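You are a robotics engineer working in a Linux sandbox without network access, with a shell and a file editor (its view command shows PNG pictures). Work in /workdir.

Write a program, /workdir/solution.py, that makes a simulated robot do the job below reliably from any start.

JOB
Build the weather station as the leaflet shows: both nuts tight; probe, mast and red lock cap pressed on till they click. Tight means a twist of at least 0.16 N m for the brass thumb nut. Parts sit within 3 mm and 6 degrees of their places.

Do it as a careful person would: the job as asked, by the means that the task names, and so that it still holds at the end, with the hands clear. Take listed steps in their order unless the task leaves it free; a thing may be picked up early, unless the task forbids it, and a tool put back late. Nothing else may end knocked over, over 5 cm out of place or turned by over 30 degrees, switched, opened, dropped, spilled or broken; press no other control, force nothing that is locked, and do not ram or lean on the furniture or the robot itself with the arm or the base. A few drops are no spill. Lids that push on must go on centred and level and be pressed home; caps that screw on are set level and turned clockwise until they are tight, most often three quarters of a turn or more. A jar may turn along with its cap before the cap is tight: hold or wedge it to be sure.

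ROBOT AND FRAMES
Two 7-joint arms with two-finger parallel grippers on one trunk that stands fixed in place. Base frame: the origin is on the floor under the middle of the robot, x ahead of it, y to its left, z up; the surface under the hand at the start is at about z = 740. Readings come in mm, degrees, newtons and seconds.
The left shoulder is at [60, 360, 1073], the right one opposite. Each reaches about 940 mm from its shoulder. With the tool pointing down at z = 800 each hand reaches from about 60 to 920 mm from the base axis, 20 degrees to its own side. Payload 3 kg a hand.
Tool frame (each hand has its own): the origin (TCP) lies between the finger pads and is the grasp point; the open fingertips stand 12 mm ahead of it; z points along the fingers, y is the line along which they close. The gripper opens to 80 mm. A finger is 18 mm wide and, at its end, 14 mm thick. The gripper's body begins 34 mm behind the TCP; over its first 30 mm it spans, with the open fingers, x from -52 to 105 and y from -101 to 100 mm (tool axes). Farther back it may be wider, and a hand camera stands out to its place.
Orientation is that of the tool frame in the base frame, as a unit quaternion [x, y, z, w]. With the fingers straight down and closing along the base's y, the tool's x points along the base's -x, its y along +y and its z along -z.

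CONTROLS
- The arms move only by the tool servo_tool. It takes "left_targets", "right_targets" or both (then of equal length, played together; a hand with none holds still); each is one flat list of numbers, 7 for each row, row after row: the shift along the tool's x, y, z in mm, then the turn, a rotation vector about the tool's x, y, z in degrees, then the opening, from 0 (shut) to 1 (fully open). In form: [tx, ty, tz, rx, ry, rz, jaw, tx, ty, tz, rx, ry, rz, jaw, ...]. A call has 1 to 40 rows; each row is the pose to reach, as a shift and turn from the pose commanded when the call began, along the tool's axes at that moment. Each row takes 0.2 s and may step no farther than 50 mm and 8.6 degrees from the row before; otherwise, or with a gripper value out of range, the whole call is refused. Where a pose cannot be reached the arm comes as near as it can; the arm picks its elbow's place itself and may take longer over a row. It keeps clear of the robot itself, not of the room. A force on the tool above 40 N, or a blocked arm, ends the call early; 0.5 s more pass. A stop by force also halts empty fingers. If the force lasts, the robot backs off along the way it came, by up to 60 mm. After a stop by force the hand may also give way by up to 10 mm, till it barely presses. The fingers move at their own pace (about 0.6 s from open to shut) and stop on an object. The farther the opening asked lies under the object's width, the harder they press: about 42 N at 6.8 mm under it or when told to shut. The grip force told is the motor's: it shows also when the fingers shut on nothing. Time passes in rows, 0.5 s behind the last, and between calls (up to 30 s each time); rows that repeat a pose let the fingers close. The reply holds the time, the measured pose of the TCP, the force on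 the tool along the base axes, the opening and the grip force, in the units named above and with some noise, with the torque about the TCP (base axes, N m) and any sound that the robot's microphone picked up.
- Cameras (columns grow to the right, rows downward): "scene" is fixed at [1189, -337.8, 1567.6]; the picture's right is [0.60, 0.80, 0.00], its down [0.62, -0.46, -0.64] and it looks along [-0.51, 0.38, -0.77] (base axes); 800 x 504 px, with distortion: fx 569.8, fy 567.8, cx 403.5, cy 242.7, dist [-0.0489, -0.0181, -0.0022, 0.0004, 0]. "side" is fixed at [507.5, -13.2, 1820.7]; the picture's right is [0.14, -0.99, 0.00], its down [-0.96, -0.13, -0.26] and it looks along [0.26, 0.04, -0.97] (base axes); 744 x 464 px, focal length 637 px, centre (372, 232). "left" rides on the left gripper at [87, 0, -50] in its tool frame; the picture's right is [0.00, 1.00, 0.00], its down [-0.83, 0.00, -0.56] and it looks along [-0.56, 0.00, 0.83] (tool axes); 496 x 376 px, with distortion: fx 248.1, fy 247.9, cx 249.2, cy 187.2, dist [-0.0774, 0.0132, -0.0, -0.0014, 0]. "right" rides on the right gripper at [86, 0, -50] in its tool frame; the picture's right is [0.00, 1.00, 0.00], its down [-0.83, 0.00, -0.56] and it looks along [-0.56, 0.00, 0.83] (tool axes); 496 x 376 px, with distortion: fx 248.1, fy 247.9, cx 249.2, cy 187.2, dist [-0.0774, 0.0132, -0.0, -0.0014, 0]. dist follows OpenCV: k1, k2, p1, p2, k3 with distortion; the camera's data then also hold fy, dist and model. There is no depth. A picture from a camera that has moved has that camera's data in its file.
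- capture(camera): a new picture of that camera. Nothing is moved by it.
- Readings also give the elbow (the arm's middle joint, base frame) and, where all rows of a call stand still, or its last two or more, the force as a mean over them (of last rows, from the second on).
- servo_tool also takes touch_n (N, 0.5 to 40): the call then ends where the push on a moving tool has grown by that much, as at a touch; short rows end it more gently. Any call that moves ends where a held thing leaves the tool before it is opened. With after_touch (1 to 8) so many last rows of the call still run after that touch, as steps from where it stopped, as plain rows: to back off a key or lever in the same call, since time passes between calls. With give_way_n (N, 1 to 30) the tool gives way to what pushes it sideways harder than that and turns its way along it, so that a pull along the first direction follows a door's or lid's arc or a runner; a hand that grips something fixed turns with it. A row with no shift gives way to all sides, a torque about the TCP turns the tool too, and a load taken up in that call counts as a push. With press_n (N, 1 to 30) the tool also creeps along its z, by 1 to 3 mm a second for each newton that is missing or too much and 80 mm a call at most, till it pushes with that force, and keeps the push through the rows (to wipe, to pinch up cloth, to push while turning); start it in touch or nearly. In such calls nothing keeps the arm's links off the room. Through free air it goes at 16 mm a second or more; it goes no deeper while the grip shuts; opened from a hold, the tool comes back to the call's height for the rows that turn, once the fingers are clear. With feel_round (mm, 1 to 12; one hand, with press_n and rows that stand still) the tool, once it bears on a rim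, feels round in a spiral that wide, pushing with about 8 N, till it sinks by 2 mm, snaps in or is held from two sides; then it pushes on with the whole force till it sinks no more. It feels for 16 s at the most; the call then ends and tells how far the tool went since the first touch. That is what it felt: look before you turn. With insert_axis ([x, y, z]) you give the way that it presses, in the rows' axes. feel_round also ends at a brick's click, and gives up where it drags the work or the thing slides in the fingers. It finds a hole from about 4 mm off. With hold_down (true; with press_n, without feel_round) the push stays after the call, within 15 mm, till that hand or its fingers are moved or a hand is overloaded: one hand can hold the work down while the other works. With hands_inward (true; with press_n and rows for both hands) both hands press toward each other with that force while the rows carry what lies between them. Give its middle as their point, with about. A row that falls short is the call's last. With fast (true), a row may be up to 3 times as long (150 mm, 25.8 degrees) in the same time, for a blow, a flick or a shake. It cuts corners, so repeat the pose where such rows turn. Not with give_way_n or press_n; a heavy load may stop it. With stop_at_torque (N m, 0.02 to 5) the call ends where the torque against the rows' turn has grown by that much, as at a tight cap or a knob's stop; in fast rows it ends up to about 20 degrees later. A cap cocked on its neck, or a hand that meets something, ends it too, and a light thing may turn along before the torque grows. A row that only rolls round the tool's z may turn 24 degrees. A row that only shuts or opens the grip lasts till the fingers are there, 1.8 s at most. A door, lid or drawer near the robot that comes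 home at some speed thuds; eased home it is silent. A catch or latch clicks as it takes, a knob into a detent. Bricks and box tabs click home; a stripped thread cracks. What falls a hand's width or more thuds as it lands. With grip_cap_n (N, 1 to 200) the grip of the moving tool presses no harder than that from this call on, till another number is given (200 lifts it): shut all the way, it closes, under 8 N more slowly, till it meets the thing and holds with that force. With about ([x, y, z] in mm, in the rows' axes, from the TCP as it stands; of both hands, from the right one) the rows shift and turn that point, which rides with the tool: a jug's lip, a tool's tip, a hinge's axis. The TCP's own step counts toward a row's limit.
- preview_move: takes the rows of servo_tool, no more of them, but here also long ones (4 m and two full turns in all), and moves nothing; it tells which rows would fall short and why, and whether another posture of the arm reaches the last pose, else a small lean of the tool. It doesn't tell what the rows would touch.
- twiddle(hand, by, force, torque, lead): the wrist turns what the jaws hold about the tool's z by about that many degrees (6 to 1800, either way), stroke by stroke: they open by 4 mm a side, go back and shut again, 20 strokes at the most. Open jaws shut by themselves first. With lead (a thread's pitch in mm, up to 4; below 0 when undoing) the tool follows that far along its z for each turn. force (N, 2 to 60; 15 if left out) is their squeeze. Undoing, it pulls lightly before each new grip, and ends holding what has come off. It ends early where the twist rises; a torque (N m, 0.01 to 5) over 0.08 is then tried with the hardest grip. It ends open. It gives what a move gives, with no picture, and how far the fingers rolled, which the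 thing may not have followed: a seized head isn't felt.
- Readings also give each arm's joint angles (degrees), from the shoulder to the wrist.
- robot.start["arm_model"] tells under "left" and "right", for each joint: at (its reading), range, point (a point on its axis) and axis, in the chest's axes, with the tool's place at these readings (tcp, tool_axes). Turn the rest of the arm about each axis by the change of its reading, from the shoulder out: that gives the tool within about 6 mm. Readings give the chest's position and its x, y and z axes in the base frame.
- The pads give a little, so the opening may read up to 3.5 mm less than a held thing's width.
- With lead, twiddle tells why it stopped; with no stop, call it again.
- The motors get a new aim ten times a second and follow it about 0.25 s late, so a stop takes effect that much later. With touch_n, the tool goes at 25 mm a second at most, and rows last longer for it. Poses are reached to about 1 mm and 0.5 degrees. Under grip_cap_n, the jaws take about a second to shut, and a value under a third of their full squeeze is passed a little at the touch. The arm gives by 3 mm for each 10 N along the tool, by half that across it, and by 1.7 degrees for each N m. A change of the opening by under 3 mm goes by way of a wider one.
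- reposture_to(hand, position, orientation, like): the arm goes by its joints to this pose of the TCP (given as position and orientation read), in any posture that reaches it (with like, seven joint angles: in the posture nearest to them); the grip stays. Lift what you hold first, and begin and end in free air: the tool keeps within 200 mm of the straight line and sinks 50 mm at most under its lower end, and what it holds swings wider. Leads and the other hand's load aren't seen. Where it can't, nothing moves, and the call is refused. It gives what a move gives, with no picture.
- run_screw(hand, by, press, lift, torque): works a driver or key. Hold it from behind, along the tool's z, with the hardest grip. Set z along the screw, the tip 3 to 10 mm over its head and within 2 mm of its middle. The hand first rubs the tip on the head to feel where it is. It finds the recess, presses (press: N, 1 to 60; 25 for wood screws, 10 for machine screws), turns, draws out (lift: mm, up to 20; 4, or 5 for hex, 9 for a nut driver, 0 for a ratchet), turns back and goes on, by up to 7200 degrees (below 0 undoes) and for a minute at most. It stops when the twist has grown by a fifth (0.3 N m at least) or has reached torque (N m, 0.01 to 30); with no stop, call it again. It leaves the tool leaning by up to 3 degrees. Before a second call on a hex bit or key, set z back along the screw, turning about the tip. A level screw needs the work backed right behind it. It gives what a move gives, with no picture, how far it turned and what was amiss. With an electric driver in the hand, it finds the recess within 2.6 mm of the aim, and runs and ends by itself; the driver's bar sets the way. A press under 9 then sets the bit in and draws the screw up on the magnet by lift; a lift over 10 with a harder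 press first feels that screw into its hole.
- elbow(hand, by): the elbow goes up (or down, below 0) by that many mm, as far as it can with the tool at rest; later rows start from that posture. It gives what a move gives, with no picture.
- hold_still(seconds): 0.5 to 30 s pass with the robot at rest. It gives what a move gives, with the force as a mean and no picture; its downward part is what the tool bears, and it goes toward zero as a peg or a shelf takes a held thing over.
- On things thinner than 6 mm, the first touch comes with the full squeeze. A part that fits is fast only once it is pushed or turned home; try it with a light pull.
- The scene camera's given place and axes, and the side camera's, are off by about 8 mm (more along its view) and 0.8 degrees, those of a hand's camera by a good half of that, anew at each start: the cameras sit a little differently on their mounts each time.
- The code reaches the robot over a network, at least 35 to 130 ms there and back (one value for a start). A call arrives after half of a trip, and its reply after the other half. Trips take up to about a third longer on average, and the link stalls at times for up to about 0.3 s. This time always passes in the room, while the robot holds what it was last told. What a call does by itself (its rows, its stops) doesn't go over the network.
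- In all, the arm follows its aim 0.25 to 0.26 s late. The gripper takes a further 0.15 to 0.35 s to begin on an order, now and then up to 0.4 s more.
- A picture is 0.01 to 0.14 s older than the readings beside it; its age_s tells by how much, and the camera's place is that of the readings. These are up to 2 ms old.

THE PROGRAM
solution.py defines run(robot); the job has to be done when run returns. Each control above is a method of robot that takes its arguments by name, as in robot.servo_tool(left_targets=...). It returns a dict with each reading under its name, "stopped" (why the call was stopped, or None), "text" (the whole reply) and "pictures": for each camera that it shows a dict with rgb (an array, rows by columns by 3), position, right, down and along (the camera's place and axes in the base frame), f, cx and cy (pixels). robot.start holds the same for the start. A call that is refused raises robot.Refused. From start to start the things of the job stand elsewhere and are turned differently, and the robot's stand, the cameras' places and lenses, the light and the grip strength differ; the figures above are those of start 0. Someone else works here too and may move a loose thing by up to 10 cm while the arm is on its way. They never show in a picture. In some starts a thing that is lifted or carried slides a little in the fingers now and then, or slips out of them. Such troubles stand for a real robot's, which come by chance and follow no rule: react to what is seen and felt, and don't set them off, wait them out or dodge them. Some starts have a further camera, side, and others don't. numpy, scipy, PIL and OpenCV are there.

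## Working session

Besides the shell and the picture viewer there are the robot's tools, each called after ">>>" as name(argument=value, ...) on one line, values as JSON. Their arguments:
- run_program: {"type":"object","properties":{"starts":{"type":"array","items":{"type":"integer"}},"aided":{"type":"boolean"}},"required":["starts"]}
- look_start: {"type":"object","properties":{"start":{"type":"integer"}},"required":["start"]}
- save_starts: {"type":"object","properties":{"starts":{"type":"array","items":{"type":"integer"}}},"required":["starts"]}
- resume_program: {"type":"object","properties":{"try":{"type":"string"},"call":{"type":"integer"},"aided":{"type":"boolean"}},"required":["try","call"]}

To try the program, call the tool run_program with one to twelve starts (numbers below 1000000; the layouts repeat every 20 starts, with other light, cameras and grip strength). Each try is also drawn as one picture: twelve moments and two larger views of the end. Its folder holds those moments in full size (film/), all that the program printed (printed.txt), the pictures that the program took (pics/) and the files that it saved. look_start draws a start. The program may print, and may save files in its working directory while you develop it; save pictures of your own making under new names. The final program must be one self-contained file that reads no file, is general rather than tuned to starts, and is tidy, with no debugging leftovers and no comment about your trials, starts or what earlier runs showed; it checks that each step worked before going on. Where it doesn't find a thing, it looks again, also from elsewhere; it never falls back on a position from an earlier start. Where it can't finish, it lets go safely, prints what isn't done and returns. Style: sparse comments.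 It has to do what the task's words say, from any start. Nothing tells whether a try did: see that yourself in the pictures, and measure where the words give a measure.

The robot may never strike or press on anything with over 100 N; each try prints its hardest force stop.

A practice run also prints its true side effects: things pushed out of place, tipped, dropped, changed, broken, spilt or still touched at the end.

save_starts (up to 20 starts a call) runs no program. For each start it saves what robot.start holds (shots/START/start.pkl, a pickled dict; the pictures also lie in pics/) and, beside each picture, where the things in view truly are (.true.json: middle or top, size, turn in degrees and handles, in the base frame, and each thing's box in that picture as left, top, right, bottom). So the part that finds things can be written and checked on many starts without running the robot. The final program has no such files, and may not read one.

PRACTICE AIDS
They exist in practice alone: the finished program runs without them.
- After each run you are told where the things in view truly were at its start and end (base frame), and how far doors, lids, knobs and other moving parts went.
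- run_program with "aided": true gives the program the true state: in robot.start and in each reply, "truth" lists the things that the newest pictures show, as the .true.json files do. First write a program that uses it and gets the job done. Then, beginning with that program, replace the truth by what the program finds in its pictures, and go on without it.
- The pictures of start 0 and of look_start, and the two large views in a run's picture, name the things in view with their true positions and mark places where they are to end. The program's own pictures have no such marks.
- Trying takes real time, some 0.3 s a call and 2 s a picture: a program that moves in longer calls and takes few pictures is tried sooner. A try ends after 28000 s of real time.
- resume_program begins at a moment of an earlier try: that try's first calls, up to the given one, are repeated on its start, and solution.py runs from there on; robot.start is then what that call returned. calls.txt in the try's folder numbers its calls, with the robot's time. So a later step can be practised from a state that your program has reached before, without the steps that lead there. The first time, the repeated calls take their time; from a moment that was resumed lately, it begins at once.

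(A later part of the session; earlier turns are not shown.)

```bash
cd /workdir; cat src/f_job.py src/z_dev.py
```

```text
# ---------------------------------------------------------------- knowing where things are

class Bench:
    """The arms, what is known of the parts, and the looking that keeps it up to date."""

    def __init__(self, robot):
        self.left, self.right = self.arms = [Arm(robot, side) for side in ('left', 'right')]
        self.board = at(z=745)
        self.back = 900.0
        self.loose = []         # parts still to be fitted
        self.holders = []
        self.built = []         # the foot, then what is on it

    @property
    def mat(self):
        return self.board[2, 3]

    def things(self, without=()):
        return [thing for thing in self.built + self.loose + self.holders if thing not in without]

    def room(self, without=(), extra=()):
        return Room(self.things(without) + list(extra), self.board, self.back)

    def last(self, kind):
        return [part for part in self.built if part.kind == kind][-1]

    def travel(self, arm, goal, jaw=None):
        """Crosses to the goal, rising only as far as the things on the way ask for, and comes down on it."""
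        room = self.room([arm.load], [piece for other in self.arms if other is not arm and not other.resting()
                                      for piece in hand_parts(other.pose, other.opening)])
        arm.tuck_elbow()
        arm.resync()
        way = [arm.aim] + arm.line(arm.aim, goal, 15)
        heights = [arm.aim[2, 3] if arm.load else max(arm.aim[2, 3], goal[2, 3])]
        for pose in way:
            heights.append(heights[-1])
            while heights[-1] < 1040 and not room.allows_passing(arm, at_height(pose, heights[-1]),
                                                                 max(arm.opening, jaw or 0)):
                heights[-1] += 12
        heights = (heights + heights[-1:] * 2)[3:]      # rise a little before it is needed
        corners = [at_height(pose, heights[i]) for i, pose in enumerate(way)
                   if not 0 < i < len(way) - 1 or heights[i - 1] != heights[i + 1]]
        step = 30 if arm.load else 45
        arrived = True
        if jaw and jaw > arm.jaw and not room.allows_passing(arm, arm.aim, jaw):
            arrived = arm.move(corners[0])
        poses = [arm.aim]
        for corner in corners + [goal]:
            if apart(corner, poses[-1]) > 0.01:
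                leg = arm.line(poses[-1], corner, step)
                poses += [poses[-1], *leg, corner] if abs(corner[2, 3] - poses[-1][2, 3]) > 20 else leg
        if not (arrived and arm.follow(poses[1:] + [goal] * 2, jaw)):
            raise Trouble(f'the {arm.side} hand was stopped on its way')

    def make_way_for(self, arm):
        for other in self.arms:
            if other is not arm and not other.resting():
                self.travel(other, other.rest)

    def view_of(self, arm, target, yaw=0, lean=0, distance=165):
        """Takes a picture of the point, from as near the given heading, lean and distance as can be done."""
        room = self.room([arm.load])
        for farther, more in sorted(itertools.product(range(0, 200, 20), (0, 10, 20, 30)), key=lambda x: x[0] + 8 * x[1]):
            pose = tool_pose(target, yaw, lean + more)
            pose = pose @ frame(-arm.camera.mount[:3, 3] - (distance + farther) * arm.camera.mount[:3, 2])
            if (arm.reaches(pose) and arm.stretch(pose) < 705 and room.allows_lifting(arm, pose, 80, 20, 20)
                    and room.allows_passing(arm, pose, 80)):
                self.make_way_for(arm)
                self.travel(arm, pose, None if arm.load else 80)
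                return arm.look()
        return None

    def views_of(self, target, distance, arm=None):
        """Pictures of the point from up to three sides."""
        arm = arm or (self.left if target[1] > 0 else self.right)
        views = [self.view_of(arm, target, yaw * arm.sign, lean, distance) for yaw, lean in ((-95, -8), (-20, -8), (60, 0))]
        return [view for view in views if view]

    def gather(self, views, known, strictness):
        """Adds to known whatever else of the kit the views show."""
        for kind, count in COUNT.items():
            missing = count - sum(part.kind == kind for part in known)
            if missing:
                things = known + [holder_of(part) for part in known if part.kind in HOLDERS]
                rest = frame((0, 0, self.mat + HOLDER_HEIGHT.get(kind, 0)), (0, 2 * (kind == 'cup'), 0))
                found = find(views, kind, rest, (760, 50), (150, 520), things, missing)
                known += [part for score, part in found[:missing] if score > SURE[kind] * strictness]
                say('gather', kind, [(round(s, 2), p.position.round(1)) for s, p in found])  # DEV

    def survey_side(self, arm, places, rise):
        """Finds the parts on the arm's side and calibrates its camera on them; returns views and (likeness, part)."""
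        self.make_way_for(arm)
        views, parts = [], []
        for x, y in itertools.product((690, 640, 740), places):
            self.travel(arm, tool_pose((x, y * arm.sign, 950)), 80)
            views.insert(0, arm.look())
            self.gather(views[:1], parts, 1.15)
            own = [part for part in parts if part.position[1] * arm.sign > 100]
            if len(views) > 1 and len(own) > 2:
                break
        else:
            raise Trouble(f'the kit is not in view of the {arm.side} hand')
        self.loose = self.loose + parts
        self.back = max(part.cloud()[:, 0].max() for part in self.loose) + 50
        middle = np.r_[np.mean([part.position[:2] for part in own], 0) * [0.99, 0.85], self.mat + 12]
        for yaw, lean in ((45, 0), (-20, 22), (-85, 0)):
            views.append(self.view_of(arm, middle, yaw * arm.sign, lean, 170))
        views = [view for view in views if view]
        self.board = nudged(self.board, calibrate(arm.camera, views, parts, rise) * UP)
        say('calibrated', arm.side, arm.camera.fix, self.mat)  # DEV
        for part in parts:
            hunt(views, [part], lattice(8), parts)
            fit(views, [Body([part], FLAT * 3)], parts)
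        say('  refined', [(p.kind, round(likeness(views, [p], parts) or 0, 2)) for p in parts])  # DEV
        return views, [(likeness(views, [part], parts) or 0, part) for part in parts]

    def survey(self):
        self.loose = []
        left_views, left_parts = self.survey_side(self.left, (110, 300), 8)
        right_views, right_parts = self.survey_side(self.right, (60, 250), 0)
        views = (left_views + right_views)[::-1]
        known = self.loose = []
        for score, part in sorted(left_parts + right_parts, key=lambda item: -item[0]):
            if (score > SURE[part.kind] and not overlaps(part, known)
                    and sum(other.kind == part.kind for other in known) < COUNT[part.kind]):
                known.append(part)
        self.gather(views, known, 1)
        for x, y in itertools.product((720, 830), (-130, 100, -320, 330)):
            if len(known) < sum(COUNT.values()):
                self.gather(self.views_of((x, y, self.mat + 12), 200), known, 1)
        for kind, count in COUNT.items():
            if sum(part.kind == kind for part in known) < count:
                raise Trouble(f'could not find every {kind}')
        self.built = [part for part in known if part.kind == 'foot']
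        self.loose = [part for part in known if part.kind != 'foot']
        self.back = max(part.cloud()[:, 0].max() for part in known) + 50
        foot = self.built[0]
        foot.pose = foot.pose @ at(yaw=180 * (wrap(yaw_of(foot.pose)) > 0))
        board = Part('board', foot.pose @ at(0, -35), BOARD)
        hunt(views, [board], lattice(24, 2), known, (-2, -1, 0, 1, 2))
        fit(views, [Body([board], FLAT * 2)], known)
        self.board = board.pose
        for part in self.loose:
            if part.kind not in PERIOD:
                part.pose = at(*part.position, yaw_of(self.board))
        self.holders = [holder_of(part) for part in known if part.kind in HOLDERS]
        say('board', (inv(foot.pose) @ board.pose)[:3, 3], yaw_of(inv(foot.pose) @ board.pose), likeness(views, [board], known))  # DEV
        say('survey', [(p.kind, p.position.round(1), round(yaw_of(p.pose), 1)) for p in known])  # DEV

    def track(self, views, parts, span=6, yaws=(-4, -2, 0, 2, 4), steady=False):
        """Refits parts that should be about where they were; False, and no change, if they are not."""
        before = [part.pose for part in parts]
        things = self.things(parts)
        turns = parts[0].kind in PERIOD or tilt_of(parts[0].pose) > 5
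        trials = []
        for search in (False, True):
            if search:
                hunt(views, parts, lattice(span), things, yaws if turns else (0,))
            fit(views, [Body(parts, FLAT * 2 if turns and (search or not steady) else SLIDE * 2)], things)
            trials.append((likeness(views, parts, things) or 0, [part.pose for part in parts]))
            for part, pose in zip(parts, before):
                part.pose = pose
        score, poses = trials[1] if trials[1][0] > trials[0][0] + (0.08 if steady else 0.03) else trials[0]
        say('track', parts[0].kind, len(parts), [round(t[0], 2) for t in trials], poses[0][:3, 3] - before[0][:3, 3], round(wrap(yaw_of(poses[0] @ inv(before[0]))), 2))  # DEV
        if score < SURE[parts[0].kind]:
            return False
        for part, pose in zip(parts, poses):
            part.pose = pose
        return True

    def track_station(self, views, steady=False):
        if likeness(views, self.built, self.things()) is None:
            return True
        found = self.track(views, self.built, steady=steady)
        rotor = [part for part in self.built if part.kind in ('hub', 'cup')]
        if rotor:
            self.track(views, rotor, 0, range(-180, 180, 4), steady=True)
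        return found

    def station_top(self):
        return np.r_[self.built[0].position[:2], max(part.position[2] for part in self.built) + 12]

    def find_station(self, arm):
        views = self.views_of(self.station_top(), 220, arm)
        things, before = self.things(self.built), [part.pose for part in self.built]
        rough = [view.blurred_without([*things, Part('board', self.board, BOARD_RIM)]) for view in views]
        trials = []
        for span, turn in ((21, 12), (120, 88)):
            hunt(rough, self.built, lattice(span, 3), things, range(-turn, turn + 1, 4))
            self.track(views, self.built, 3)
            trials.append((likeness(views, self.built, things) or 0, [part.pose for part in self.built]))
            for part, pose in zip(self.built, before):
                part.pose = pose
        score, poses = max(trials, key=lambda trial: trial[0])
        if score < SURE['foot']:
            raise Trouble('the station is not to be seen')
        for part, pose in zip(self.built, poses):
            part.pose = pose

    def search(self, part, guess, seats, entry):
        """Looks for a part that has gone astray: about where it was last known, then all over the mat."""
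        kind, last = part.kind, np.r_[part.middle[:2], self.mat]
        self.loose = [other for other in self.loose if other is not part]
        sweep = moved(self.board, box(range(-440, 441, 220), (-90, 90), (0,)))
        middles = sorted([last, self.station_top(), *sweep],
                         key=lambda point: norm((point - last)[:2]) - 90 * (point[2] > self.mat + 1))
        for middle in middles:
            on_station = middle[2] > self.mat + 1
            views = self.views_of(middle, 180 if on_station else 220)
            if not views:
                continue
            self.track_station(views)
            for other in self.loose:
                if norm((other.position - middle)[:2]) < 140:
                    self.track(views, [other], 12, range(-15, 16, 3), steady=True)
            things = self.things()
            shelves = [np.r_[middle[:2], top.position[2] + 13] for top in self.built
                       if on_station and (top is self.built[-1] or top.kind in ('foot', 'roof', 'hub'))]
            score, found = find_fallen(views, kind, middle[:2], 150, self.board, things, [guess], shelves)
            say('search', kind, middle, round(score, 2), found and found.middle)  # DEV
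            if on_station:
                threaded = find_threaded(views, kind, seats(), entry, things)
                say('threaded', round(threaded[0], 2), threaded[1].position, tilt_of(threaded[1].pose))  # DEV
                if threaded[0] > max(score, SURE[kind] + 0.05):
                    self.loose.append(part)
                    part.pose = threaded[1].pose
                    return
            if score > 0.6 * SURE[kind]:
                self.loose.append(part)
                part.pose = found.pose
                views = self.views_of(part.middle, 150) or views
                score, found = find_fallen(views, kind, part.middle[:2], 24, self.board, things, [part.pose])
                say('close', kind, round(score, 2), found and found.middle, found and found.pose[:3, 2])  # DEV
                if score > max(SURE[kind], 0.27):
                    part.pose = found.pose
                    return
                self.loose.remove(part)
        raise Stuck(f'a {kind} is lost')


# DEVBLOCK
np.set_printoptions(precision=2, suppress=True, linewidth=250)
LOG = []
def out(*a):
    if not BUILDER or not hasattr(BUILDER[0].left.robot, 'capture'): return print(*a)
    if not LOG: LOG.append(open('log.txt', 'w'))
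    print(*a, file=LOG[0], flush=True)
def say(*a): out(*[(f'{x:.2f}' if isinstance(x, float) else str(x)).replace('np.float64', '').replace('array', '') for x in a])
def log(arm, tag, goal, n, options):
    r = arm.reply
    extra = [l for l in r['text'].split('\n') if not l.startswith(('left_', 'right_', 'chest', 'time_s', 'left joints', 'right joints'))]
    extra = [e.split(';')[0].replace('the force on the tool changed by as much as was asked', 'TOUCH').replace('stopped in row ', '#').replace('it sank and bears again, or is held from two sides', 'SANK').replace('the %s tool went since the first touch' % arm.side, 'went').replace(' (%s hand)' % arm.side, '') if tag != 'twiddle' else e for e in extra]
    extra = [e for e in extra if not e.startswith("stops so far")]
    extra = [e for e in extra if not e.startswith(('held still', 'the force is'))]
    o = ' '.join(f'{k[:5]}={v}' for k, v in options.items() if k != 'insert_axis')
    f1 = lambda v: '[' + ' '.join(f'{x:.1f}' for x in v) + ']'
    out(f"  {r['time_s']:.1f} {arm.side[0]} {n} {o} {f1(arm.pose[:3, 3])} e{f1(arm.pose[:3, 3] - goal[:3, 3])} r{norm(turn_of(inv(goal) @ arm.pose)):.1f} F{f1(arm.force)} Mz{arm.moment[2]:.2f} op{arm.opening} el{arm.elbow[1]:.0f}", *extra)
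KEPT = []
def keep(arm, view, drift, reply):
    KEPT.append(1)
    say('  pic', len(KEPT), arm.side, 'drift', drift)
    if BUILDER:
        import pickle
        b = BUILDER[0]
        pickle.dump(dict(truth=reply.get('truth'), side=arm.side, fix=arm.camera.fix, mount=arm.camera.mount, grey=arm.camera.grey, opening=arm.opening, mat=b.mat, given=view.given, built=[(p.kind, p.pose) for p in b.built], loose=[(p.kind, p.pose) for p in b.loose], holders=[([k for k in HOLDERS if HOLDERS[k] is p.shape][0], p.pose) for p in b.holders], load=arm.load and (arm.load.kind, arm.hold)), open(f'state{len(KEPT):03d}.pkl', 'wb'))
BUILDER = []
_init = Builder.__init__
def _init2(self, robot):
    _init(self, robot); BUILDER.append(self)
Builder.__init__ = _init2
```

```bash
cd /workdir; cat src/g_build.py
```

```text
# ---------------------------------------------------------------- the job

LOUVRE_PITCH = 17.0
STACK_BASE = 30.0
THREAD = 6.0        # how far a nut runs down, at 1 mm a turn


def is_seated(part, seat):
    offset = inv(seat) @ part.pose
    return (norm(offset[:3, 3]) < 2.8 and tilt_of(offset) < 5.5
            and (part.kind not in PERIOD or abs(wrap(yaw_of(offset), PERIOD[part.kind])) < 6))


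class Builder(Bench):
    def close_on(self, grasp, part):
        arm = grasp.arm
        arm.grip(0)
        if not -4 < arm.opening - grasp.width < 2:
            raise Trouble(f'the {part.kind} is not between the fingers')
        hold, planned = inv(arm.pose) @ part.pose, inv(grasp.pose)
        hold[:3, :3], hold[1, 3] = planned[:3, :3], planned[1, 3]
        arm.load, arm.hold, arm.width = part, hold, arm.opening
        say('hold', hold[:3, 3], 'planned', planned[:3, 3])  # DEV

    def pick(self, grasp, part):
        arm = grasp.arm
        out = way_out(part.pose @ grasp.pose)
        self.make_way_for(arm)
        self.travel(arm, nudged(part.pose @ grasp.pose, 45 * out), min(grasp.width + OPEN_WIDE, 80))
        if not self.track([arm.look()], [part], 9):
            raise Trouble(f'the {part.kind} is not where it was')
        goal = part.pose @ grasp.pose
        if not arm.approach(goal, touch_n=8) and arm.pose[2, 3] > goal[2, 3] + 2:
            raise Trouble(f'the fingers met something above the {part.kind}')
        arm.trim(goal, 1.0)
        self.close_on(grasp, part)
        if not arm.shift(30 * UP, step=10):
            raise Trouble(f'the {part.kind} did not come up')

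    def put_down(self, arm, pose):
        self.make_way_for(arm)
        self.travel(arm, nudged(pose, 25 * UP) @ inv(arm.hold))
        self.check_hold(arm, arm.look())
        arm.settle(nudged(pose, 15 * UP) @ inv(arm.hold))
        arm.approach(nudged(pose, -UP) @ inv(arm.hold), step=5, touch_n=3)
        arm.let_go()
        arm.shift(45 * UP)

    def free_hands(self, home=None):
        """Puts down what is held, where it came from if it is still turned that way, and opens the fingers."""
        for arm in self.arms:
            if arm.load:
                arm.grip(0)
                if home is None or arm.load.pose[:3, 2] @ home[:3, 2] < 0.9 or not arm.reaches(home @ inv(arm.hold)):
                    home = next(free_spots(arm.load, Grasp(arm, inv(arm.hold), arm.width), self.room([arm.load])), None)
                if home is None:
                    raise Stuck(f'there is no room to put the {arm.load.kind} down')
                self.put_down(arm, home)
            elif arm.jaw == 0:
                arm.let_go()

    def check_hold(self, arm, view):
        """Measures how the load sits in the fingers: as it was gripped, slid down, or swung about the pads.

        The picture tells little about its distance from the camera, so that is left alone.
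        """
        part, pads = arm.load, view.tool @ frame((0, 0, PAD), (90, 0, 0))
        closing = pads[:3, 2]
        sideways, down = unit(np.cross(closing, part.middle - view.eye)), unit(across(-UP, closing))
        swing = np.r_[np.radians(np.cross(closing, part.position - pads[:3, 3])), closing]
        trials = []
        for way, shifts, swings in ((sideways, np.arange(-1.5, 2, 0.5), (0,)), (down, np.arange(0, 10, 0.5), (0,)),
                                    (down, np.arange(0, 10, 0.5), range(-24, 25, 2))):
            part.pose = view.tool @ arm.hold
            hunt([view], [part], box(shifts, (-0.5, 0, 0.5), (0,)) @ [way, closing, UP], yaws=swings, pivot=pads)
            fit([view], [Body([part], [[*way, 0, 0, 0], [*closing * 0.4, 0, 0, 0], swing * (len(swings) > 1)])])
            trials.append(((likeness([view], [part]) or 0) - 0.06 * len(trials), part.pose))
        score, pose = max(trials, key=lambda trial: trial[0])
        say('check_hold', [round(t[0], 2) for t in trials], (inv(view.tool) @ pose - arm.hold)[:3, 3], turn_of(inv(view.tool) @ pose @ inv(arm.hold)))  # DEV
        if score > 0.2:
            arm.hold = inv(view.tool) @ pose
        part.pose = view.tool @ arm.hold

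    def pass_on(self, plan, part):
        giver, taker = plan.take.arm, plan.put.arm
        self.travel(giver, plan.meeting @ plan.take.pose)
        self.check_hold(giver, giver.look())
        stand_off = part.pose @ plan.put.pose @ at(z=-STAND_OFF)
        self.travel(taker, stand_off, plan.put.width + OPEN_WIDE)
        view, fingers = taker.look(), hand_parts(giver.pose, giver.opening)[1:]
        hunt([view], [part], lattice(4) @ view.pose[:3, :3].T, fingers)
        fit([view], [Body([part], FREE * [1, 1, 1, 1.5, 1.5, 1.5])], fingers)
        say('passing', likeness([view], [part], fingers), (inv(giver.pose @ giver.hold) @ part.pose)[:3, 3], turn_of(inv(giver.pose @ giver.hold) @ part.pose))  # DEV
        goal = part.pose @ plan.put.pose
        try:
            if not taker.approach(goal, touch_n=6):
                raise Trouble('the hands did not meet as planned')
            taker.trim(goal, 1.0)
            self.close_on(plan.put, part)
        except Trouble:
            taker.grip(plan.put.width + OPEN_WIDE)
            taker.move(stand_off)
            raise
        giver.load = None
        giver.grip(plan.take.width + OPEN_WIDE)
        giver.move(giver.aim @ at(z=-STAND_OFF), step=20)
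        self.make_way_for(taker)

    def lower(self, arm, seat):
        """Lets the load down on the seat, feeling for the way in where it catches; True once it is home."""
        part = arm.load
        clicking = part.kind in CLICKING

        def height():
            say('height', round(part.position[2] - seat[2, 3], 1), 'off', part.position[:2] - seat[:2, 3], arm.clicked)  # DEV
            return part.position[2] - seat[2, 3]

        arm.clicked = False
        for _ in range(4):
            arm.shift((-0.5 - height()) * UP, step=5, touch_n=4)
            if height() > 1.5:
                arm.press(20 if clicking else 8, feel_round=3)
            if height() < 1.5 or arm.clicked:
                break
        if clicking and height() < 3.5:
            for force in (20, 28):
                if not arm.clicked:
                    arm.press(force)
            if not arm.clicked:
                arm.clicked = not arm.shift(6 * UP, step=2, touch_n=3)      # unheard, but it holds against a pull
        return arm.clicked and height() < 6 if clicking else height() < 1.5

    def insert(self, plan, seat, entry):
        """Brings the load over seat() and fits it; entry is the height at which the two first meet."""
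        arm = plan.put.arm

        def tool(height):
            return nudged(seat(), height * UP) @ inv(arm.hold)

        for attempt in range(4):
            self.travel(arm, tool(entry + 22))
            view = arm.look()
            self.check_hold(arm, view)
            if not self.track_station([view], steady=not attempt):
                self.find_station(arm)
                continue
            if not self.room([arm.load]).allows(arm, tool(plan.release), arm.opening, -1, -1):
                break
            arm.settle(tool(entry + 3))
            if self.lower(arm, nudged(seat(), plan.release * UP)):
                return
            arm.shift((seat()[2, 3] + entry + 15 - arm.load.position[2]) * UP, step=8)
            if attempt == 1:
                self.find_station(arm)
        raise Trouble(f'the {arm.load.kind} does not go on')

    def confirm(self, arm, part, seat):
        """Whether a picture shows the part, just let go, sitting on seat()."""
        arm.shift(50 * UP, step=20, pause=2)
        views = [arm.look()]
        for _ in range(2):
            part.pose = seat()
            self.track_station(views)
            things = self.things([part])
            fit(views, [Body([part], np.diag([1, 1, 0.7, 1, 1, 2 * (part.kind in PERIOD)]))], things)
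            score = likeness(views, [part], things) or 0
            say('placed', part.kind, round(score, 2), (inv(seat()) @ part.pose)[:3, 3], round(tilt_of(part.pose), 1), round(yaw_of(inv(seat()) @ part.pose), 1))  # DEV
            if score > 0.65 * SURE[part.kind] and is_seated(part, seat()):
                return True
            if len(views) == 1:
                views = self.views_of(part.middle, 150, arm)
        return False

    def choose(self, kind, seats, whim):
        """The nearest part of the kind that there is a plan for, else a plan to move one out of its corner."""
        planners = [Planner(self.arms, part, seats, self.room(), self.room([part]), whim)
                    for part in sorted(self.loose, key=lambda part: norm((part.position - seats[0][:3, 3])[:2]))
                    if part.kind == kind]
        for planner, method in itertools.product(planners, (Planner.plan, Planner.aside)):
            say('\n=== plan', kind, planner.part.position, round(tilt_of(planner.part.pose)), method.__name__)  # DEV
            plan = method(planner)
            if plan:
                return planner.part, plan
        raise Stuck(f'there is no way to grip the {kind}')

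    def mount(self, kind, base, places, entry):
        """Fits a part of the kind on one of the places of base, picking up after any mishap; returns the part."""
        def seats():
            return [levelled(base.pose) @ place for place in places]

        def seat():
            return levelled(base.pose) @ chosen

        part = home = None
        self.left.clicked = self.right.clicked = False
        for failures in range(10):
            try:
                if part:
                    self.free_hands(home)
                    self.search(part, home, seats, entry)
                    fast = kind not in CLICKING or self.left.clicked or self.right.clicked
                    if fast and any(is_seated(part, pose) for pose in seats()):
                        break
                part, plan = self.choose(kind, seats(), failures)
                home, chosen = part.pose, inv(levelled(base.pose)) @ plan.place
                self.pick(plan.take, part)
                if not plan.put:
                    home = plan.place
                    self.put_down(plan.take.arm, home)
                    continue
                if plan.meeting is not None:
                    self.pass_on(plan, part)
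                self.insert(plan, seat, entry)
                plan.put.arm.let_go()
                if self.confirm(plan.put.arm, part, seat):
                    break
                if kind in CLICKING:        # the click vouches for it where the pictures do not
                    part.pose = seat()
                    break
            except Trouble as trouble:
                print('Trying again:', trouble)
                say('TROUBLE', trouble)  # DEV
        else:
            raise Stuck(f'the {kind} could not be fitted')
        self.loose.remove(part)
        self.built.append(part)
        return part

    def tighten(self, nut):
        """Runs the nut down with a light grip, then turns it with a hard one until it resists well over 0.16 N m."""
        arm = self.left
        down = self.last('roof').position[2] + 12

        def stroke_start():
            pose = tool_pose(nut.position + (GRIPS['nut'][0].pose[2, 3] + PAD) * UP)
            return pose @ at(yaw=-120 - arm.twist(pose))

        self.make_way_for(arm)
        self.travel(arm, nudged(stroke_start(), 45 * UP), 30)
        if not self.track_station([arm.look()]):
            raise Trouble('the station is not where it was')
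        running, torque, stops = True, 0.25, 0
        for stroke in range(24):
            if not arm.approach(stroke_start(), **({} if stroke else {'touch_n': 6})):
                raise Trouble('the fingers did not get round the nut')
            arm.grip(19 if running else 0)
            if not 18 < arm.opening < 24:
                raise Trouble('the nut is not between the fingers')
            if running:
                running = arm.roll(238, stop_at_torque=0.1, give_way_n=1.5)
            elif not arm.roll(50, 2, stop_at_torque=torque):
                stops += 'torque' in arm.stopped
            elif abs(arm.moment[2]) > 0.1:
                torque = max(torque - 0.03, 0.19)       # the fingers slide before they reach it
            else:
                running = True
            turned = arm.twist(arm.pose) + 120
            say('stroke', stroke, turned, running, torque, stops)  # DEV
            shift = (arm.pose[:3, 3] - nut.position) * [0.4, 0.4, 0]
            for part in self.built:
                part.pose = nudged(part.pose, shift)
            nut.pose = at_height(nut.pose, max(nut.position[2] - turned / 360, down))
            arm.grip(30)
            if stops == 2:
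                break
            arm.roll(-120 - arm.twist(arm.aim))
        else:
            raise Stuck('a nut does not come tight')
        rod = at(min(RODS, key=lambda x: norm(moved(self.built[0].pose, np.array([x, 0, 0])) - nut.position)))
        if not self.confirm(arm, nut, lambda: at_height(self.built[0].pose @ rod, down)):
            raise Trouble('a nut is not down on the roof')

    def draw_foot_near(self):
        """Slides the foot towards the robot, so that a hand pointing straight down reaches both rods."""
        arm, foot = self.left, self.built[0]
        grasp, far_rod = tool_pose((-SPAN, 0, ROD_TOP - 22), 90), tool_pose((SPAN, 0, ROD_TOP), 90)
        self.make_way_for(arm)
        self.travel(arm, nudged(foot.pose @ grasp, 55 * UP), 30)
        if not self.track_station([arm.look()]):
            raise Trouble('the foot is not where it was')
        room, distance = self.room([foot]), 0
        while (arm.stretch(at(-distance) @ foot.pose @ far_rod) > (660 if distance < 30 else 700 if distance < 42 else 712)
               and room.for_part(foot, at(-distance, 0, 9) @ foot.pose) > 8):
            distance += 2
        if not arm.approach(foot.pose @ grasp, touch_n=8):
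            raise Trouble('the fingers met something above the foot')
        arm.grip(0)
        arm.shift(10 * UP, step=4)
        arm.shift((-distance, 0, 0), step=8)
        arm.shift(-10 * UP, step=3, pause=2)
        arm.grip(30)
        foot.pose = nudged(foot.pose, (-distance, 0, 0))
        arm.shift(55 * UP, step=20, pause=3)
        if not self.track([arm.look()], self.built, 10):
            self.find_station(arm)

    def persist(self, step, *arguments):
        for tries_left in (2, 1, 0):
            try:
                return step(*arguments)
            except Trouble as trouble:
                if not tries_left:
                    raise
                print('Trying again:', trouble)
                say('TROUBLE', trouble)  # DEV
                self.free_hands()
                if self.built:
                    self.find_station(self.left)

    def build(self):
        """Does the job, and yields the name of each step once it is done."""
        self.persist(self.survey)
        self.persist(self.draw_foot_near)
        foot = self.built[0]
        self.mount('probe', foot, [at(z=28)], 12)
        yield 'probe'
        for i, kind in enumerate(['plate'] * 5 + ['roof']):
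            height = STACK_BASE + i * LOUVRE_PITCH
            self.mount(kind, foot, [at(z=height)], ROD_TOP - height)
            yield kind
        for x in RODS:
            self.persist(self.tighten, self.mount('nut', foot, [at(x, 0, height + 12 + THREAD)], 6))
            yield 'nut'
        mast = self.mount('mast', self.last('roof'), [at(z=12)], 10)
        yield 'mast'
        self.mount('bearing', mast, [at(z=41.5)], 28.5)
        yield 'bearing'
        hub = self.mount('hub', mast, [at(z=48.5, yaw=yaw_of(foot.pose) - yaw_of(mast.pose))], 21.5)
        yield 'hub'
        sockets = [at(yaw=angle) @ at(SOCKET_RADIUS, 0, 12) for angle in THIRDS]
        while sockets:
            cup = self.mount('cup', hub, sockets, 10)
            sockets = [socket for socket in sockets if apart(hub.pose @ socket, cup.pose) > 60]
            yield 'cup'
        self.mount('cap', mast, [at(z=61)], 9)
        yield 'cap'

    def stand_clear(self):
        for step in [self.free_hands] * 2 + [functools.partial(self.travel, arm, arm.rest) for arm in self.arms]:
            try:
                step()
            except (Trouble, Stuck) as trouble:
                print('While standing clear:', trouble)


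def run(robot):
    builder = Builder(robot)
    to_do = collections.Counter(COUNT) - collections.Counter(['foot'])
    try:
        for kind in builder.build():
            to_do[kind] -= 1
            say('DONE', kind)  # DEV
    except (Trouble, Stuck) as trouble:
        print('Stopped:', trouble)
    builder.stand_clear()
    left = ', '.join(f'{count} x {kind}' for kind, count in to_do.items() if count)
    print(f'Not done: {left}' if left else 'The weather station is built.')
```

View /workdir/start0/pics/000_scene.png

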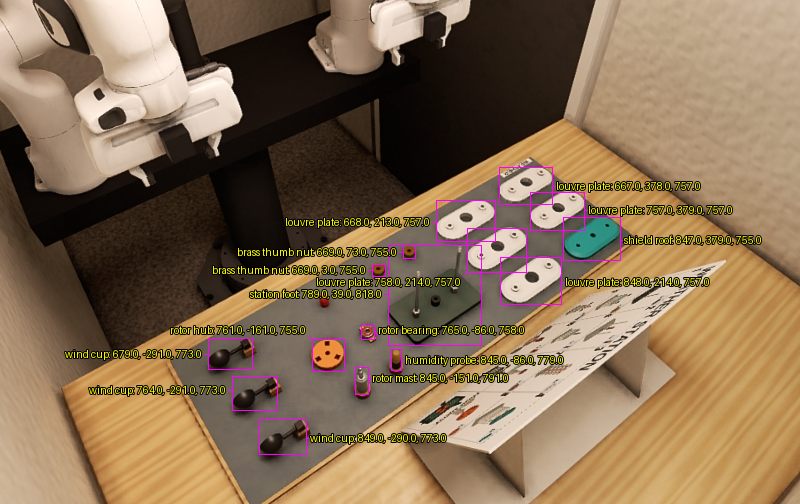

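```bash
cd /workdir; ls dev runs runs/021*; cat dev/h.py | head -120; cat dev/t21.py; cat lg.sh; cat dev/edit.py
```

```text
dev:
P0.pkl
X.pkl
base0.py
cal.pkl
cal1.pkl
cal12.pkl
cal13.pkl
cal14.pkl
cal16.pkl
cal19.pkl
cal5.pkl
cal8.pkl
ch.py
dimfit.py
drift.py
drops.py
edit.py
el.py
exp1.py
exp2.py
exp3.py
exp4.py
exp5.py
exp6.py
exp7.py
exp8.py
fake.py
h.py
m1.py
m2.py
m3.py
meas.py
mounts.py
ov.py
t1.py
t10.py
t11.py
t12.py
t13.py
t14.py
t15.py
t16.py
t17.py
t2.py
t20.py
t21.py
t3.py
t4.py
t5.py
t6.py
t7.py
t8.py
t9.py
walls.py
x_drops.py
x_elbow.py
x_nut.py

runs:
002_start0
003_start1
004_start1
005_start0
006_start0
007_start0
008_start0
009_start0
010_start1
010_start12
010_start13
010_start14
010_start16
010_start19
010_start5
010_start8
011_start0
012_start0
013_start0
013_start19
013_start5
014_start0
014_start1
014_start19
014_start2
014_start5
015_start0
015_start10
015_start2
015_start3
015_start4
015_start6
015_start7
015_start9
016_start0
016_start3
016_start4
016_start6
016_start7
016_start9
017_start3
018_start0
018_start4
018_start6
018_start7
018_start9
019_start0
019_start6
019_start7
020_start0
021_start0
021_start1
021_start10
021_start11
021_start15
021_start19
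021_start2
021_start5
022_start0

runs/021_start0:
calls.txt
film
film.png
log.txt
pics
printed.txt
solution.py
state001.pkl
state002.pkl
state003.pkl
state004.pkl
state005.pkl
state006.pkl
state007.pkl
state008.pkl
state009.pkl
state010.pkl
state011.pkl
state012.pkl
state013.pkl
state014.pkl
state015.pkl
state016.pkl
state017.pkl
state018.pkl
state019.pkl
state020.pkl
state021.pkl
state022.pkl
state023.pkl
state024.pkl
state025.pkl
state026.pkl
state027.pkl
state028.pkl
state029.pkl
state030.pkl
state031.pkl
state032.pkl
state033.pkl
state034.pkl
state035.pkl
state036.pkl
state037.pkl
state038.pkl
state039.pkl
state040.pkl
state041.pkl
state042.pkl
state043.pkl
state044.pkl
state045.pkl
state046.pkl
state047.pkl
state048.pkl
state049.pkl
state050.pkl
state051.pkl
state052.pkl
state053.pkl
state054.pkl
state055.pkl
state056.pkl
state057.pkl
state058.pkl
state059.pkl
state060.pkl
state061.pkl
state062.pkl
state063.pkl
state064.pkl
state065.pkl
state066.pkl
state067.pkl
state068.pkl
state069.pkl
state070.pkl
state071.pkl
state072.pkl
state073.pkl
state074.pkl
state075.pkl
state076.pkl
state077.pkl
state078.pkl
state079.pkl
state080.pkl
state081.pkl
state082.pkl
state083.pkl
state084.pkl
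state085.pkl
state086.pkl
state087.pkl
state088.pkl
state089.pkl
state090.pkl
state091.pkl
state092.pkl
state093.pkl
state094.pkl
state095.pkl
state096.pkl
state097.pkl
state098.pkl
state099.pkl
state100.pkl
state101.pkl
state102.pkl
state103.pkl
state104.pkl
state105.pkl
state106.pkl
state107.pkl
state108.pkl
state109.pkl
state110.pkl
state111.pkl
state112.pkl
state113.pkl
state114.pkl
state115.pkl
state116.pkl
state117.pkl
state118.pkl
state119.pkl
state120.pkl
state121.pkl
state122.pkl
state123.pkl
state124.pkl
state125.pkl
state126.pkl
state127.pkl
state128.pkl
state129.pkl
state130.pkl
state131.pkl
state132.pkl
state133.pkl
state134.pkl
state135.pkl
state136.pkl

runs/021_start1:
calls.txt
film
film.png
log.txt
pics
printed.txt
solution.py
state001.pkl
state002.pkl
state003.pkl
state004.pkl
state005.pkl
state006.pkl
state007.pkl
state008.pkl
state009.pkl
state010.pkl
state011.pkl
state012.pkl
state013.pkl
state014.pkl
state015.pkl
state016.pkl
state017.pkl
state018.pkl
state019.pkl
state020.pkl
state021.pkl
state022.pkl
state023.pkl
state024.pkl
state025.pkl
state026.pkl
state027.pkl
state028.pkl
state029.pkl
state030.pkl
state031.pkl
state032.pkl
state033.pkl
state034.pkl
state035.pkl
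state036.pkl
state037.pkl
state038.pkl
state039.pkl
state040.pkl
state041.pkl
state042.pkl
state043.pkl
state044.pkl
state045.pkl
state046.pkl
state047.pkl
state048.pkl
state049.pkl
state050.pkl
state051.pkl
state052.pkl
state053.pkl
state054.pkl
state055.pkl
state056.pkl
state057.pkl
state058.pkl
state059.pkl
state060.pkl
state061.pkl
state062.pkl
state063.pkl
state064.pkl
state065.pkl
state066.pkl
state067.pkl
state068.pkl
state069.pkl
state070.pkl
state071.pkl
state072.pkl
state073.pkl
state074.pkl
state075.pkl
state076.pkl
state077.pkl
state078.pkl
state079.pkl
state080.pkl
state081.pkl
state082.pkl
state083.pkl
state084.pkl
state085.pkl
state086.pkl
state087.pkl
state088.pkl
state089.pkl
state090.pkl
state091.pkl
state092.pkl
state093.pkl
state094.pkl
state095.pkl
state096.pkl
state097.pkl
state098.pkl
state099.pkl
state100.pkl
state101.pkl
state102.pkl
state103.pkl
state104.pkl
state105.pkl
state106.pkl

runs/021_start10:
calls.txt
film
film.png
log.txt
pics
printed.txt
solution.py
state001.pkl
state002.pkl
state003.pkl
state004.pkl
state005.pkl
state006.pkl
state007.pkl
state008.pkl
state009.pkl
state010.pkl
state011.pkl
state012.pkl
state013.pkl
state014.pkl
state015.pkl
state016.pkl
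state017.pkl
state018.pkl
state019.pkl
state020.pkl
state021.pkl
state022.pkl
state023.pkl
state024.pkl
state025.pkl
state026.pkl
state027.pkl
state028.pkl
state029.pkl
state030.pkl
state031.pkl
state032.pkl
state033.pkl
state034.pkl
state035.pkl
state036.pkl
state037.pkl
state038.pkl
state039.pkl
state040.pkl
state041.pkl
state042.pkl
state043.pkl
state044.pkl
state045.pkl
state046.pkl
state047.pkl
state048.pkl
state049.pkl
state050.pkl
state051.pkl
state052.pkl
state053.pkl
state054.pkl
state055.pkl
state056.pkl
state057.pkl
state058.pkl
state059.pkl
state060.pkl
state061.pkl
state062.pkl
state063.pkl
state064.pkl
state065.pkl
state066.pkl
state067.pkl
state068.pkl
state069.pkl
state070.pkl
state071.pkl
state072.pkl
state073.pkl
state074.pkl
state075.pkl
state076.pkl
state077.pkl
state078.pkl
state079.pkl
state080.pkl
state081.pkl
state082.pkl
state083.pkl
state084.pkl
state085.pkl
state086.pkl
state087.pkl
state088.pkl
state089.pkl
state090.pkl
state091.pkl
state092.pkl
state093.pkl
state094.pkl
state095.pkl
state096.pkl
state097.pkl
state098.pkl
state099.pkl
state100.pkl
state101.pkl
state102.pkl
state103.pkl
state104.pkl
state105.pkl
state106.pkl
state107.pkl
state108.pkl
state109.pkl
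state110.pkl
state111.pkl
state112.pkl
state113.pkl
state114.pkl
state115.pkl
state116.pkl
state117.pkl
state118.pkl
state119.pkl
state120.pkl
state121.pkl
state122.pkl
state123.pkl
state124.pkl
state125.pkl
state126.pkl
state127.pkl
state128.pkl
state129.pkl
state130.pkl
state131.pkl
state132.pkl
state133.pkl
state134.pkl
state135.pkl
state136.pkl
state137.pkl
state138.pkl
state139.pkl
state140.pkl

runs/021_start11:
calls.txt
film
film.png
log.txt
pics
printed.txt
solution.py
state001.pkl
state002.pkl
state003.pkl
state004.pkl
state005.pkl
state006.pkl
state007.pkl
state008.pkl
state009.pkl
state010.pkl
state011.pkl
state012.pkl
state013.pkl
state014.pkl
state015.pkl
state016.pkl
state017.pkl
state018.pkl
state019.pkl
state020.pkl
state021.pkl
state022.pkl
state023.pkl
state024.pkl
state025.pkl
state026.pkl
state027.pkl
state028.pkl
state029.pkl
state030.pkl
state031.pkl
state032.pkl
state033.pkl
state034.pkl
state035.pkl
state036.pkl
state037.pkl
state038.pkl
state039.pkl
state040.pkl
state041.pkl
state042.pkl
state043.pkl
state044.pkl
state045.pkl
state046.pkl
state047.pkl
state048.pkl
state049.pkl
state050.pkl
state051.pkl
state052.pkl
state053.pkl
state054.pkl
state055.pkl
state056.pkl
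state057.pkl
state058.pkl
state059.pkl
state060.pkl
state061.pkl
state062.pkl
state063.pkl
state064.pkl

runs/021_start15:
calls.txt
film
film.png
log.txt
pics
printed.txt
solution.py
state001.pkl
state002.pkl
state003.pkl
state004.pkl
state005.pkl
state006.pkl
state007.pkl
state008.pkl
state009.pkl
state010.pkl
state011.pkl
state012.pkl
state013.pkl
state014.pkl
state015.pkl
state016.pkl
state017.pkl
state018.pkl
state019.pkl
state020.pkl
state021.pkl
state022.pkl
state023.pkl
state024.pkl
state025.pkl
state026.pkl
state027.pkl
state028.pkl
state029.pkl
state030.pkl
state031.pkl
state032.pkl
state033.pkl
state034.pkl
state035.pkl
state036.pkl
state037.pkl
state038.pkl
state039.pkl
state040.pkl
state041.pkl
state042.pkl
state043.pkl
state044.pkl
state045.pkl
state046.pkl
state047.pkl
state048.pkl
state049.pkl
state050.pkl
state051.pkl
state052.pkl
state053.pkl
state054.pkl
state055.pkl
state056.pkl
state057.pkl
state058.pkl
state059.pkl
state060.pkl
state061.pkl
state062.pkl
state063.pkl
state064.pkl
state065.pkl
state066.pkl
state067.pkl
state068.pkl

runs/021_start19:
calls.txt
film
film.png
log.txt
pics
printed.txt
solution.py
state001.pkl
state002.pkl
state003.pkl
state004.pkl
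state005.pkl
state006.pkl
state007.pkl
state008.pkl
state009.pkl
state010.pkl
state011.pkl
state012.pkl
state013.pkl
state014.pkl
state015.pkl
state016.pkl
state017.pkl
state018.pkl
state019.pkl
state020.pkl
state021.pkl
state022.pkl
state023.pkl
state024.pkl
state025.pkl
state026.pkl
state027.pkl
state028.pkl
state029.pkl
state030.pkl
state031.pkl
state032.pkl
state033.pkl
state034.pkl
state035.pkl
state036.pkl
state037.pkl
state038.pkl
state039.pkl
state040.pkl
state041.pkl
state042.pkl
state043.pkl
state044.pkl
state045.pkl
state046.pkl
state047.pkl
state048.pkl
state049.pkl
state050.pkl
state051.pkl
state052.pkl
state053.pkl
state054.pkl
state055.pkl
state056.pkl
state057.pkl
state058.pkl
state059.pkl
state060.pkl
state061.pkl
state062.pkl
state063.pkl
state064.pkl
state065.pkl
state066.pkl
state067.pkl
state068.pkl
state069.pkl
state070.pkl
state071.pkl
state072.pkl
state073.pkl
state074.pkl
state075.pkl
state076.pkl
state077.pkl
state078.pkl
state079.pkl

runs/021_start2:
calls.txt
film
film.png
log.txt
pics
printed.txt
solution.py
state001.pkl
state002.pkl
state003.pkl
state004.pkl
state005.pkl
state006.pkl
state007.pkl
state008.pkl
state009.pkl
state010.pkl
state011.pkl
state012.pkl
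state013.pkl
state014.pkl
state015.pkl
state016.pkl
state017.pkl
state018.pkl
state019.pkl
state020.pkl
state021.pkl
state022.pkl
state023.pkl
state024.pkl
state025.pkl
state026.pkl
state027.pkl
state028.pkl
state029.pkl
state030.pkl
state031.pkl
state032.pkl
state033.pkl
state034.pkl
state035.pkl
state036.pkl
state037.pkl
state038.pkl
state039.pkl
state040.pkl
state041.pkl
state042.pkl
state043.pkl
state044.pkl
state045.pkl
state046.pkl
state047.pkl
state048.pkl
state049.pkl
state050.pkl
state051.pkl
state052.pkl
state053.pkl
state054.pkl
state055.pkl
state056.pkl
state057.pkl
state058.pkl
state059.pkl
state060.pkl
state061.pkl
state062.pkl
state063.pkl
state064.pkl
state065.pkl
state066.pkl
state067.pkl
state068.pkl
state069.pkl
state070.pkl
state071.pkl
state072.pkl
state073.pkl
state074.pkl
state075.pkl
state076.pkl
state077.pkl
state078.pkl
state079.pkl
state080.pkl
state081.pkl
state082.pkl
state083.pkl
state084.pkl
state085.pkl
state086.pkl
state087.pkl
state088.pkl
state089.pkl
state090.pkl
state091.pkl
state092.pkl
state093.pkl
state094.pkl
state095.pkl
state096.pkl
state097.pkl
state098.pkl

runs/021_start5:
calls.txt
film
film.png
log.txt
pics
printed.txt
solution.py
state001.pkl
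state002.pkl
state003.pkl
state004.pkl
state005.pkl
state006.pkl
state007.pkl
state008.pkl
state009.pkl
state010.pkl
state011.pkl
state012.pkl
state013.pkl
state014.pkl
state015.pkl
state016.pkl
state017.pkl
state018.pkl
state019.pkl
state020.pkl
state021.pkl
state022.pkl
state023.pkl
state024.pkl
state025.pkl
state026.pkl
state027.pkl
state028.pkl
state029.pkl
state030.pkl
state031.pkl
state032.pkl
state033.pkl
state034.pkl
state035.pkl
state036.pkl
state037.pkl
state038.pkl
state039.pkl
state040.pkl
state041.pkl
state042.pkl
state043.pkl
state044.pkl
state045.pkl
state046.pkl
state047.pkl
state048.pkl
state049.pkl
state050.pkl
state051.pkl
state052.pkl
state053.pkl
state054.pkl
state055.pkl
state056.pkl
state057.pkl
state058.pkl
state059.pkl
state060.pkl
state061.pkl
state062.pkl
state063.pkl
state064.pkl
state065.pkl
state066.pkl
state067.pkl
state068.pkl
state069.pkl
state070.pkl
state071.pkl
state072.pkl
state073.pkl
state074.pkl
state075.pkl
state076.pkl
state077.pkl
state078.pkl
state079.pkl
state080.pkl
state081.pkl
import os; os.environ["OMP_NUM_THREADS"]=os.environ["OPENBLAS_NUM_THREADS"]="1"
import sys,json,glob,pickle,os,time
import numpy as np,cv2
np.set_printoptions(precision=2,suppress=True,linewidth=200)
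for _f in sorted(glob.glob('/workdir/src/*.py')): exec(compile(open(_f).read(),_f,'exec'))
def loadpic(f):
    d=json.load(open(f[:-4]+'.json')); d['rgb']=cv2.imread(f)[...,::-1].copy(); return d
def start(i): return pickle.load(open(f'/workdir/shots/{i%20}/start.pkl','rb'))
def truth(i):
    out=[]
    for f in sorted(glob.glob(f'/workdir/shots/{i%20}/pics/*.true.json')):
        for t in json.load(open(f))['things']:
            if not any(t['name']==o['name'] and t['centre']==o['centre'] for o in out): out.append(t)
    return out
KIND={'station foot':('foot',69.5),'louvre plate':('plate',8),'shield roof':('roof',6),'rotor bearing':('bearing',3),'rotor hub':('hub',6),'wind cup':('cup',6),'humidity probe':('probe',16),'brass thumb nut':('nut',6),'rotor mast':('mast',30),'lock cap':('cap',12)}
def true_parts(i):
    out=[]
    for t in truth(i):
        if t['name'] not in KIND: continue
        k,h=KIND[t['name']]; T=at(*t['centre'],t['yaw'])@at(0,0,-h)
        if k=='foot': T[2,3]=749
        if k=='cup': T=T@at(-29,-3,0)@frame(turn=(0,2,0))
        out.append(Part(k,T))
    return out
def cams(i):
    s=start(i); out={}
    for h in ('left','right'):
        T=frame(s[h+'_position']); T[:3,:3]=Rotation.from_quat(s[h+'_orientation']).as_matrix()
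        out[h]=Camera(inv(T)@camera_pose(s['pictures'][h]))
    return out
def views(run,cam,opening=80):
    out={}
    for f in sorted(glob.glob(f'/workdir/runs/{run}/pics/*.png')):
        n=os.path.basename(f)[:-4]; h=n.split('_')[1]
        if h in cam:
            p=loadpic(f); v=View(p,cam[h],camera_pose(p)@inv(cam[h].mount),opening); v.raw=p['rgb']; v.hand=h; v.name=n; out[n]=v
    return out
def draw(v,parts,things=(),sc=4,pad=12,full=False,gamma=0.6,extra=None):
    P=[v.outline(p,things)[0] for p in parts]+([extra] if extra is not None else [])
    uv=v.project(np.vstack(P))
    if full or len(uv)==0: lo,hi=np.zeros(2,int),v.size
    else: lo=np.maximum(uv.min(0)-pad,0).astype(int); hi=np.minimum(uv.max(0)+pad,v.size).astype(int)
    im=cv2.resize(v.raw[lo[1]:hi[1],lo[0]:hi[0],::-1],None,fx=sc,fy=sc,interpolation=cv2.INTER_CUBIC)
    im=(255*(im/255.)**gamma).astype(np.uint8)
    for p in (uv-lo+.5)*sc-.5: cv2.circle(im,tuple(np.round(p*16).astype(int).tolist()),int(10+2*sc),(0,255,0),-1,cv2.LINE_AA,4)
    return im
def sheet(ims,out='/tmp/a.png',W=1600):
    x=y=h=0; pos=[]
    for i in ims:
        if x+i.shape[1]>W: x=0;y+=h+2;h=0
        pos.append((x,y)); x+=i.shape[1]+2; h=max(h,i.shape[0])
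    o=np.zeros((y+h,max(p[0]+i.shape[1] for p,i in zip(pos,ims)),3),np.uint8)
    for (x,y),i in zip(pos,ims): o[y:y+i.shape[0],x:x+i.shape[1]]=i
    cv2.imwrite(out,o)
def cal0():
    X=pickle.load(open('/workdir/dev/X.pkl','rb')); c=cams(0)
    for h in c: c[h].correct(np.array([X[h+str(i)] for i in range(6)]+[0.5,0.5,0]))
    return c
KIT=[('foot',0,0)]+[('plate',-175,y) for y in (-120,-30,60)]+[('plate',-340,y) for y in (-120,-30)]+[('roof',-340,60),('nut',-35,-120),('nut',35,-120),('probe',125,55),('mast',190,55),('bearing',125,-25),('hub',200,-30),('cap',150,-120)]+[('cup',300,y) for y in (-115,-30,55)]
def kit_parts(i):
    T=[p for p in true_parts(i) if p.kind!='cup']; F=[p for p in T if p.kind=='foot'][0].pose
    A=np.array([min(([x,y,0] for k,x,y in KIT if k==p.kind),key=lambda q:norm(moved(F,np.array(q,float))[:2]-p.position[:2])) for p in T],float); B=np.array([p.position for p in T])
    x=least_squares(lambda x:(moved(at(x[0],x[1],0,x[2]),A)-B)[:,:2].ravel(),[*F[:2,3],yaw_of(F)]).x
    return [Part(k,at(x[0],x[1],749,x[2])@at(a,b,HOLDER_HEIGHT.get(k,0))@frame(turn=(0,2*(k=='cup'),0))) for k,a,b in KIT]
def state(run,n):
    s=pickle.load(open(f'/workdir/runs/{run}/state{n:03d}.pkl','rb'))
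    fs=[f for f in sorted(glob.glob(f'/workdir/runs/{run}/pics/*.png'),key=lambda f:int(os.path.basename(f).split('_')[0])) if int(os.path.basename(f).split('_')[0])>0 and 'scene' not in f and 'side' not in f]
    p=loadpic(fs[n-1]); c=Camera(s['mount']); c.correct(s['fix']); c.grey=s['grey']
    v=View(p,c,s['given']@inv(s['mount']),s['opening']); v.raw=p['rgb']; v.file=fs[n-1]
    s['built']=[Part(*x) for x in s['built']]; s['loose']=[Part(*x) for x in s['loose']]; s['holders']=[Part('holder',T,HOLDERS[k]) for k,T in s['holders']]
    s['held']=[Part(s['load'][0],v.tool@s['load'][1])] if s['load'] else []
    return v,s
exec(open('/workdir/dev/h.py').read())
import types,re,collections
ims=[]; by=collections.defaultdict(list)
for f in sorted(glob.glob('/workdir/runs/021*/log.txt')):
    run=f.split('/')[3]; first=False
    for l in open(f):
        if l.startswith('hold'): first=True
        if l.startswith('  pic'): n=int(l.split()[1])
        if l.startswith('check_hold') and first:
            first=False
            v,s=state(run,n); p=s['held'][0]; arm=types.SimpleNamespace(load=p,hold=s['load'][1]); h0=arm.hold
            msg=[]; say=lambda *a: msg.extend(a)
            Builder.check_hold(None,arm,v)
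            d,r=msg[2],msg[3]; by[p.kind].append(np.r_[d,r,[float(x) for x in msg[1]]])
            if norm(d)>1.5 or norm(r)>2 or (p.kind=='cap'):
                print(run,n,p.kind,[float(x) for x in msg[1]],d,r)
                ims.append(draw(v,[p],[p],3,15,gamma=.7))
for k,v in by.items(): v=np.array(v); print(k,len(v),'med',np.median(v,0),'mad',1.5*np.median(abs(v-np.median(v,0)),0)[:3])
sheet(ims,W=1500)
#!/bin/bash
# lg.sh run [from-pattern-count] : log from the Nth plan on
awk -v n=${2:-1} -v m=${3:-999} '/=== plan/{c++} c>=n && c<=m' runs/$1/log.txt | grep -v "^  pic\|^$\|^hold" | sed "s,stops so far: [0-9]*. the hardest at [0-9]* N,," | cut -c1-${4:-200}
def edit(f):
    global s,F
    F='/workdir/src/'+f+'.py'; s=open(F).read()
def save(): open(F,'w').write(s)
def cut(a,b,new):
    global s
    i=s.index(a); j=s.index(b,i) if b else len(s); s=s[:i]+new+s[j:]; save()
def sub(a,b):
    global s
    assert a in s,a; s=s.replace(a,b,1); save()
def add(t):
    global s
    s+=t; save()
```

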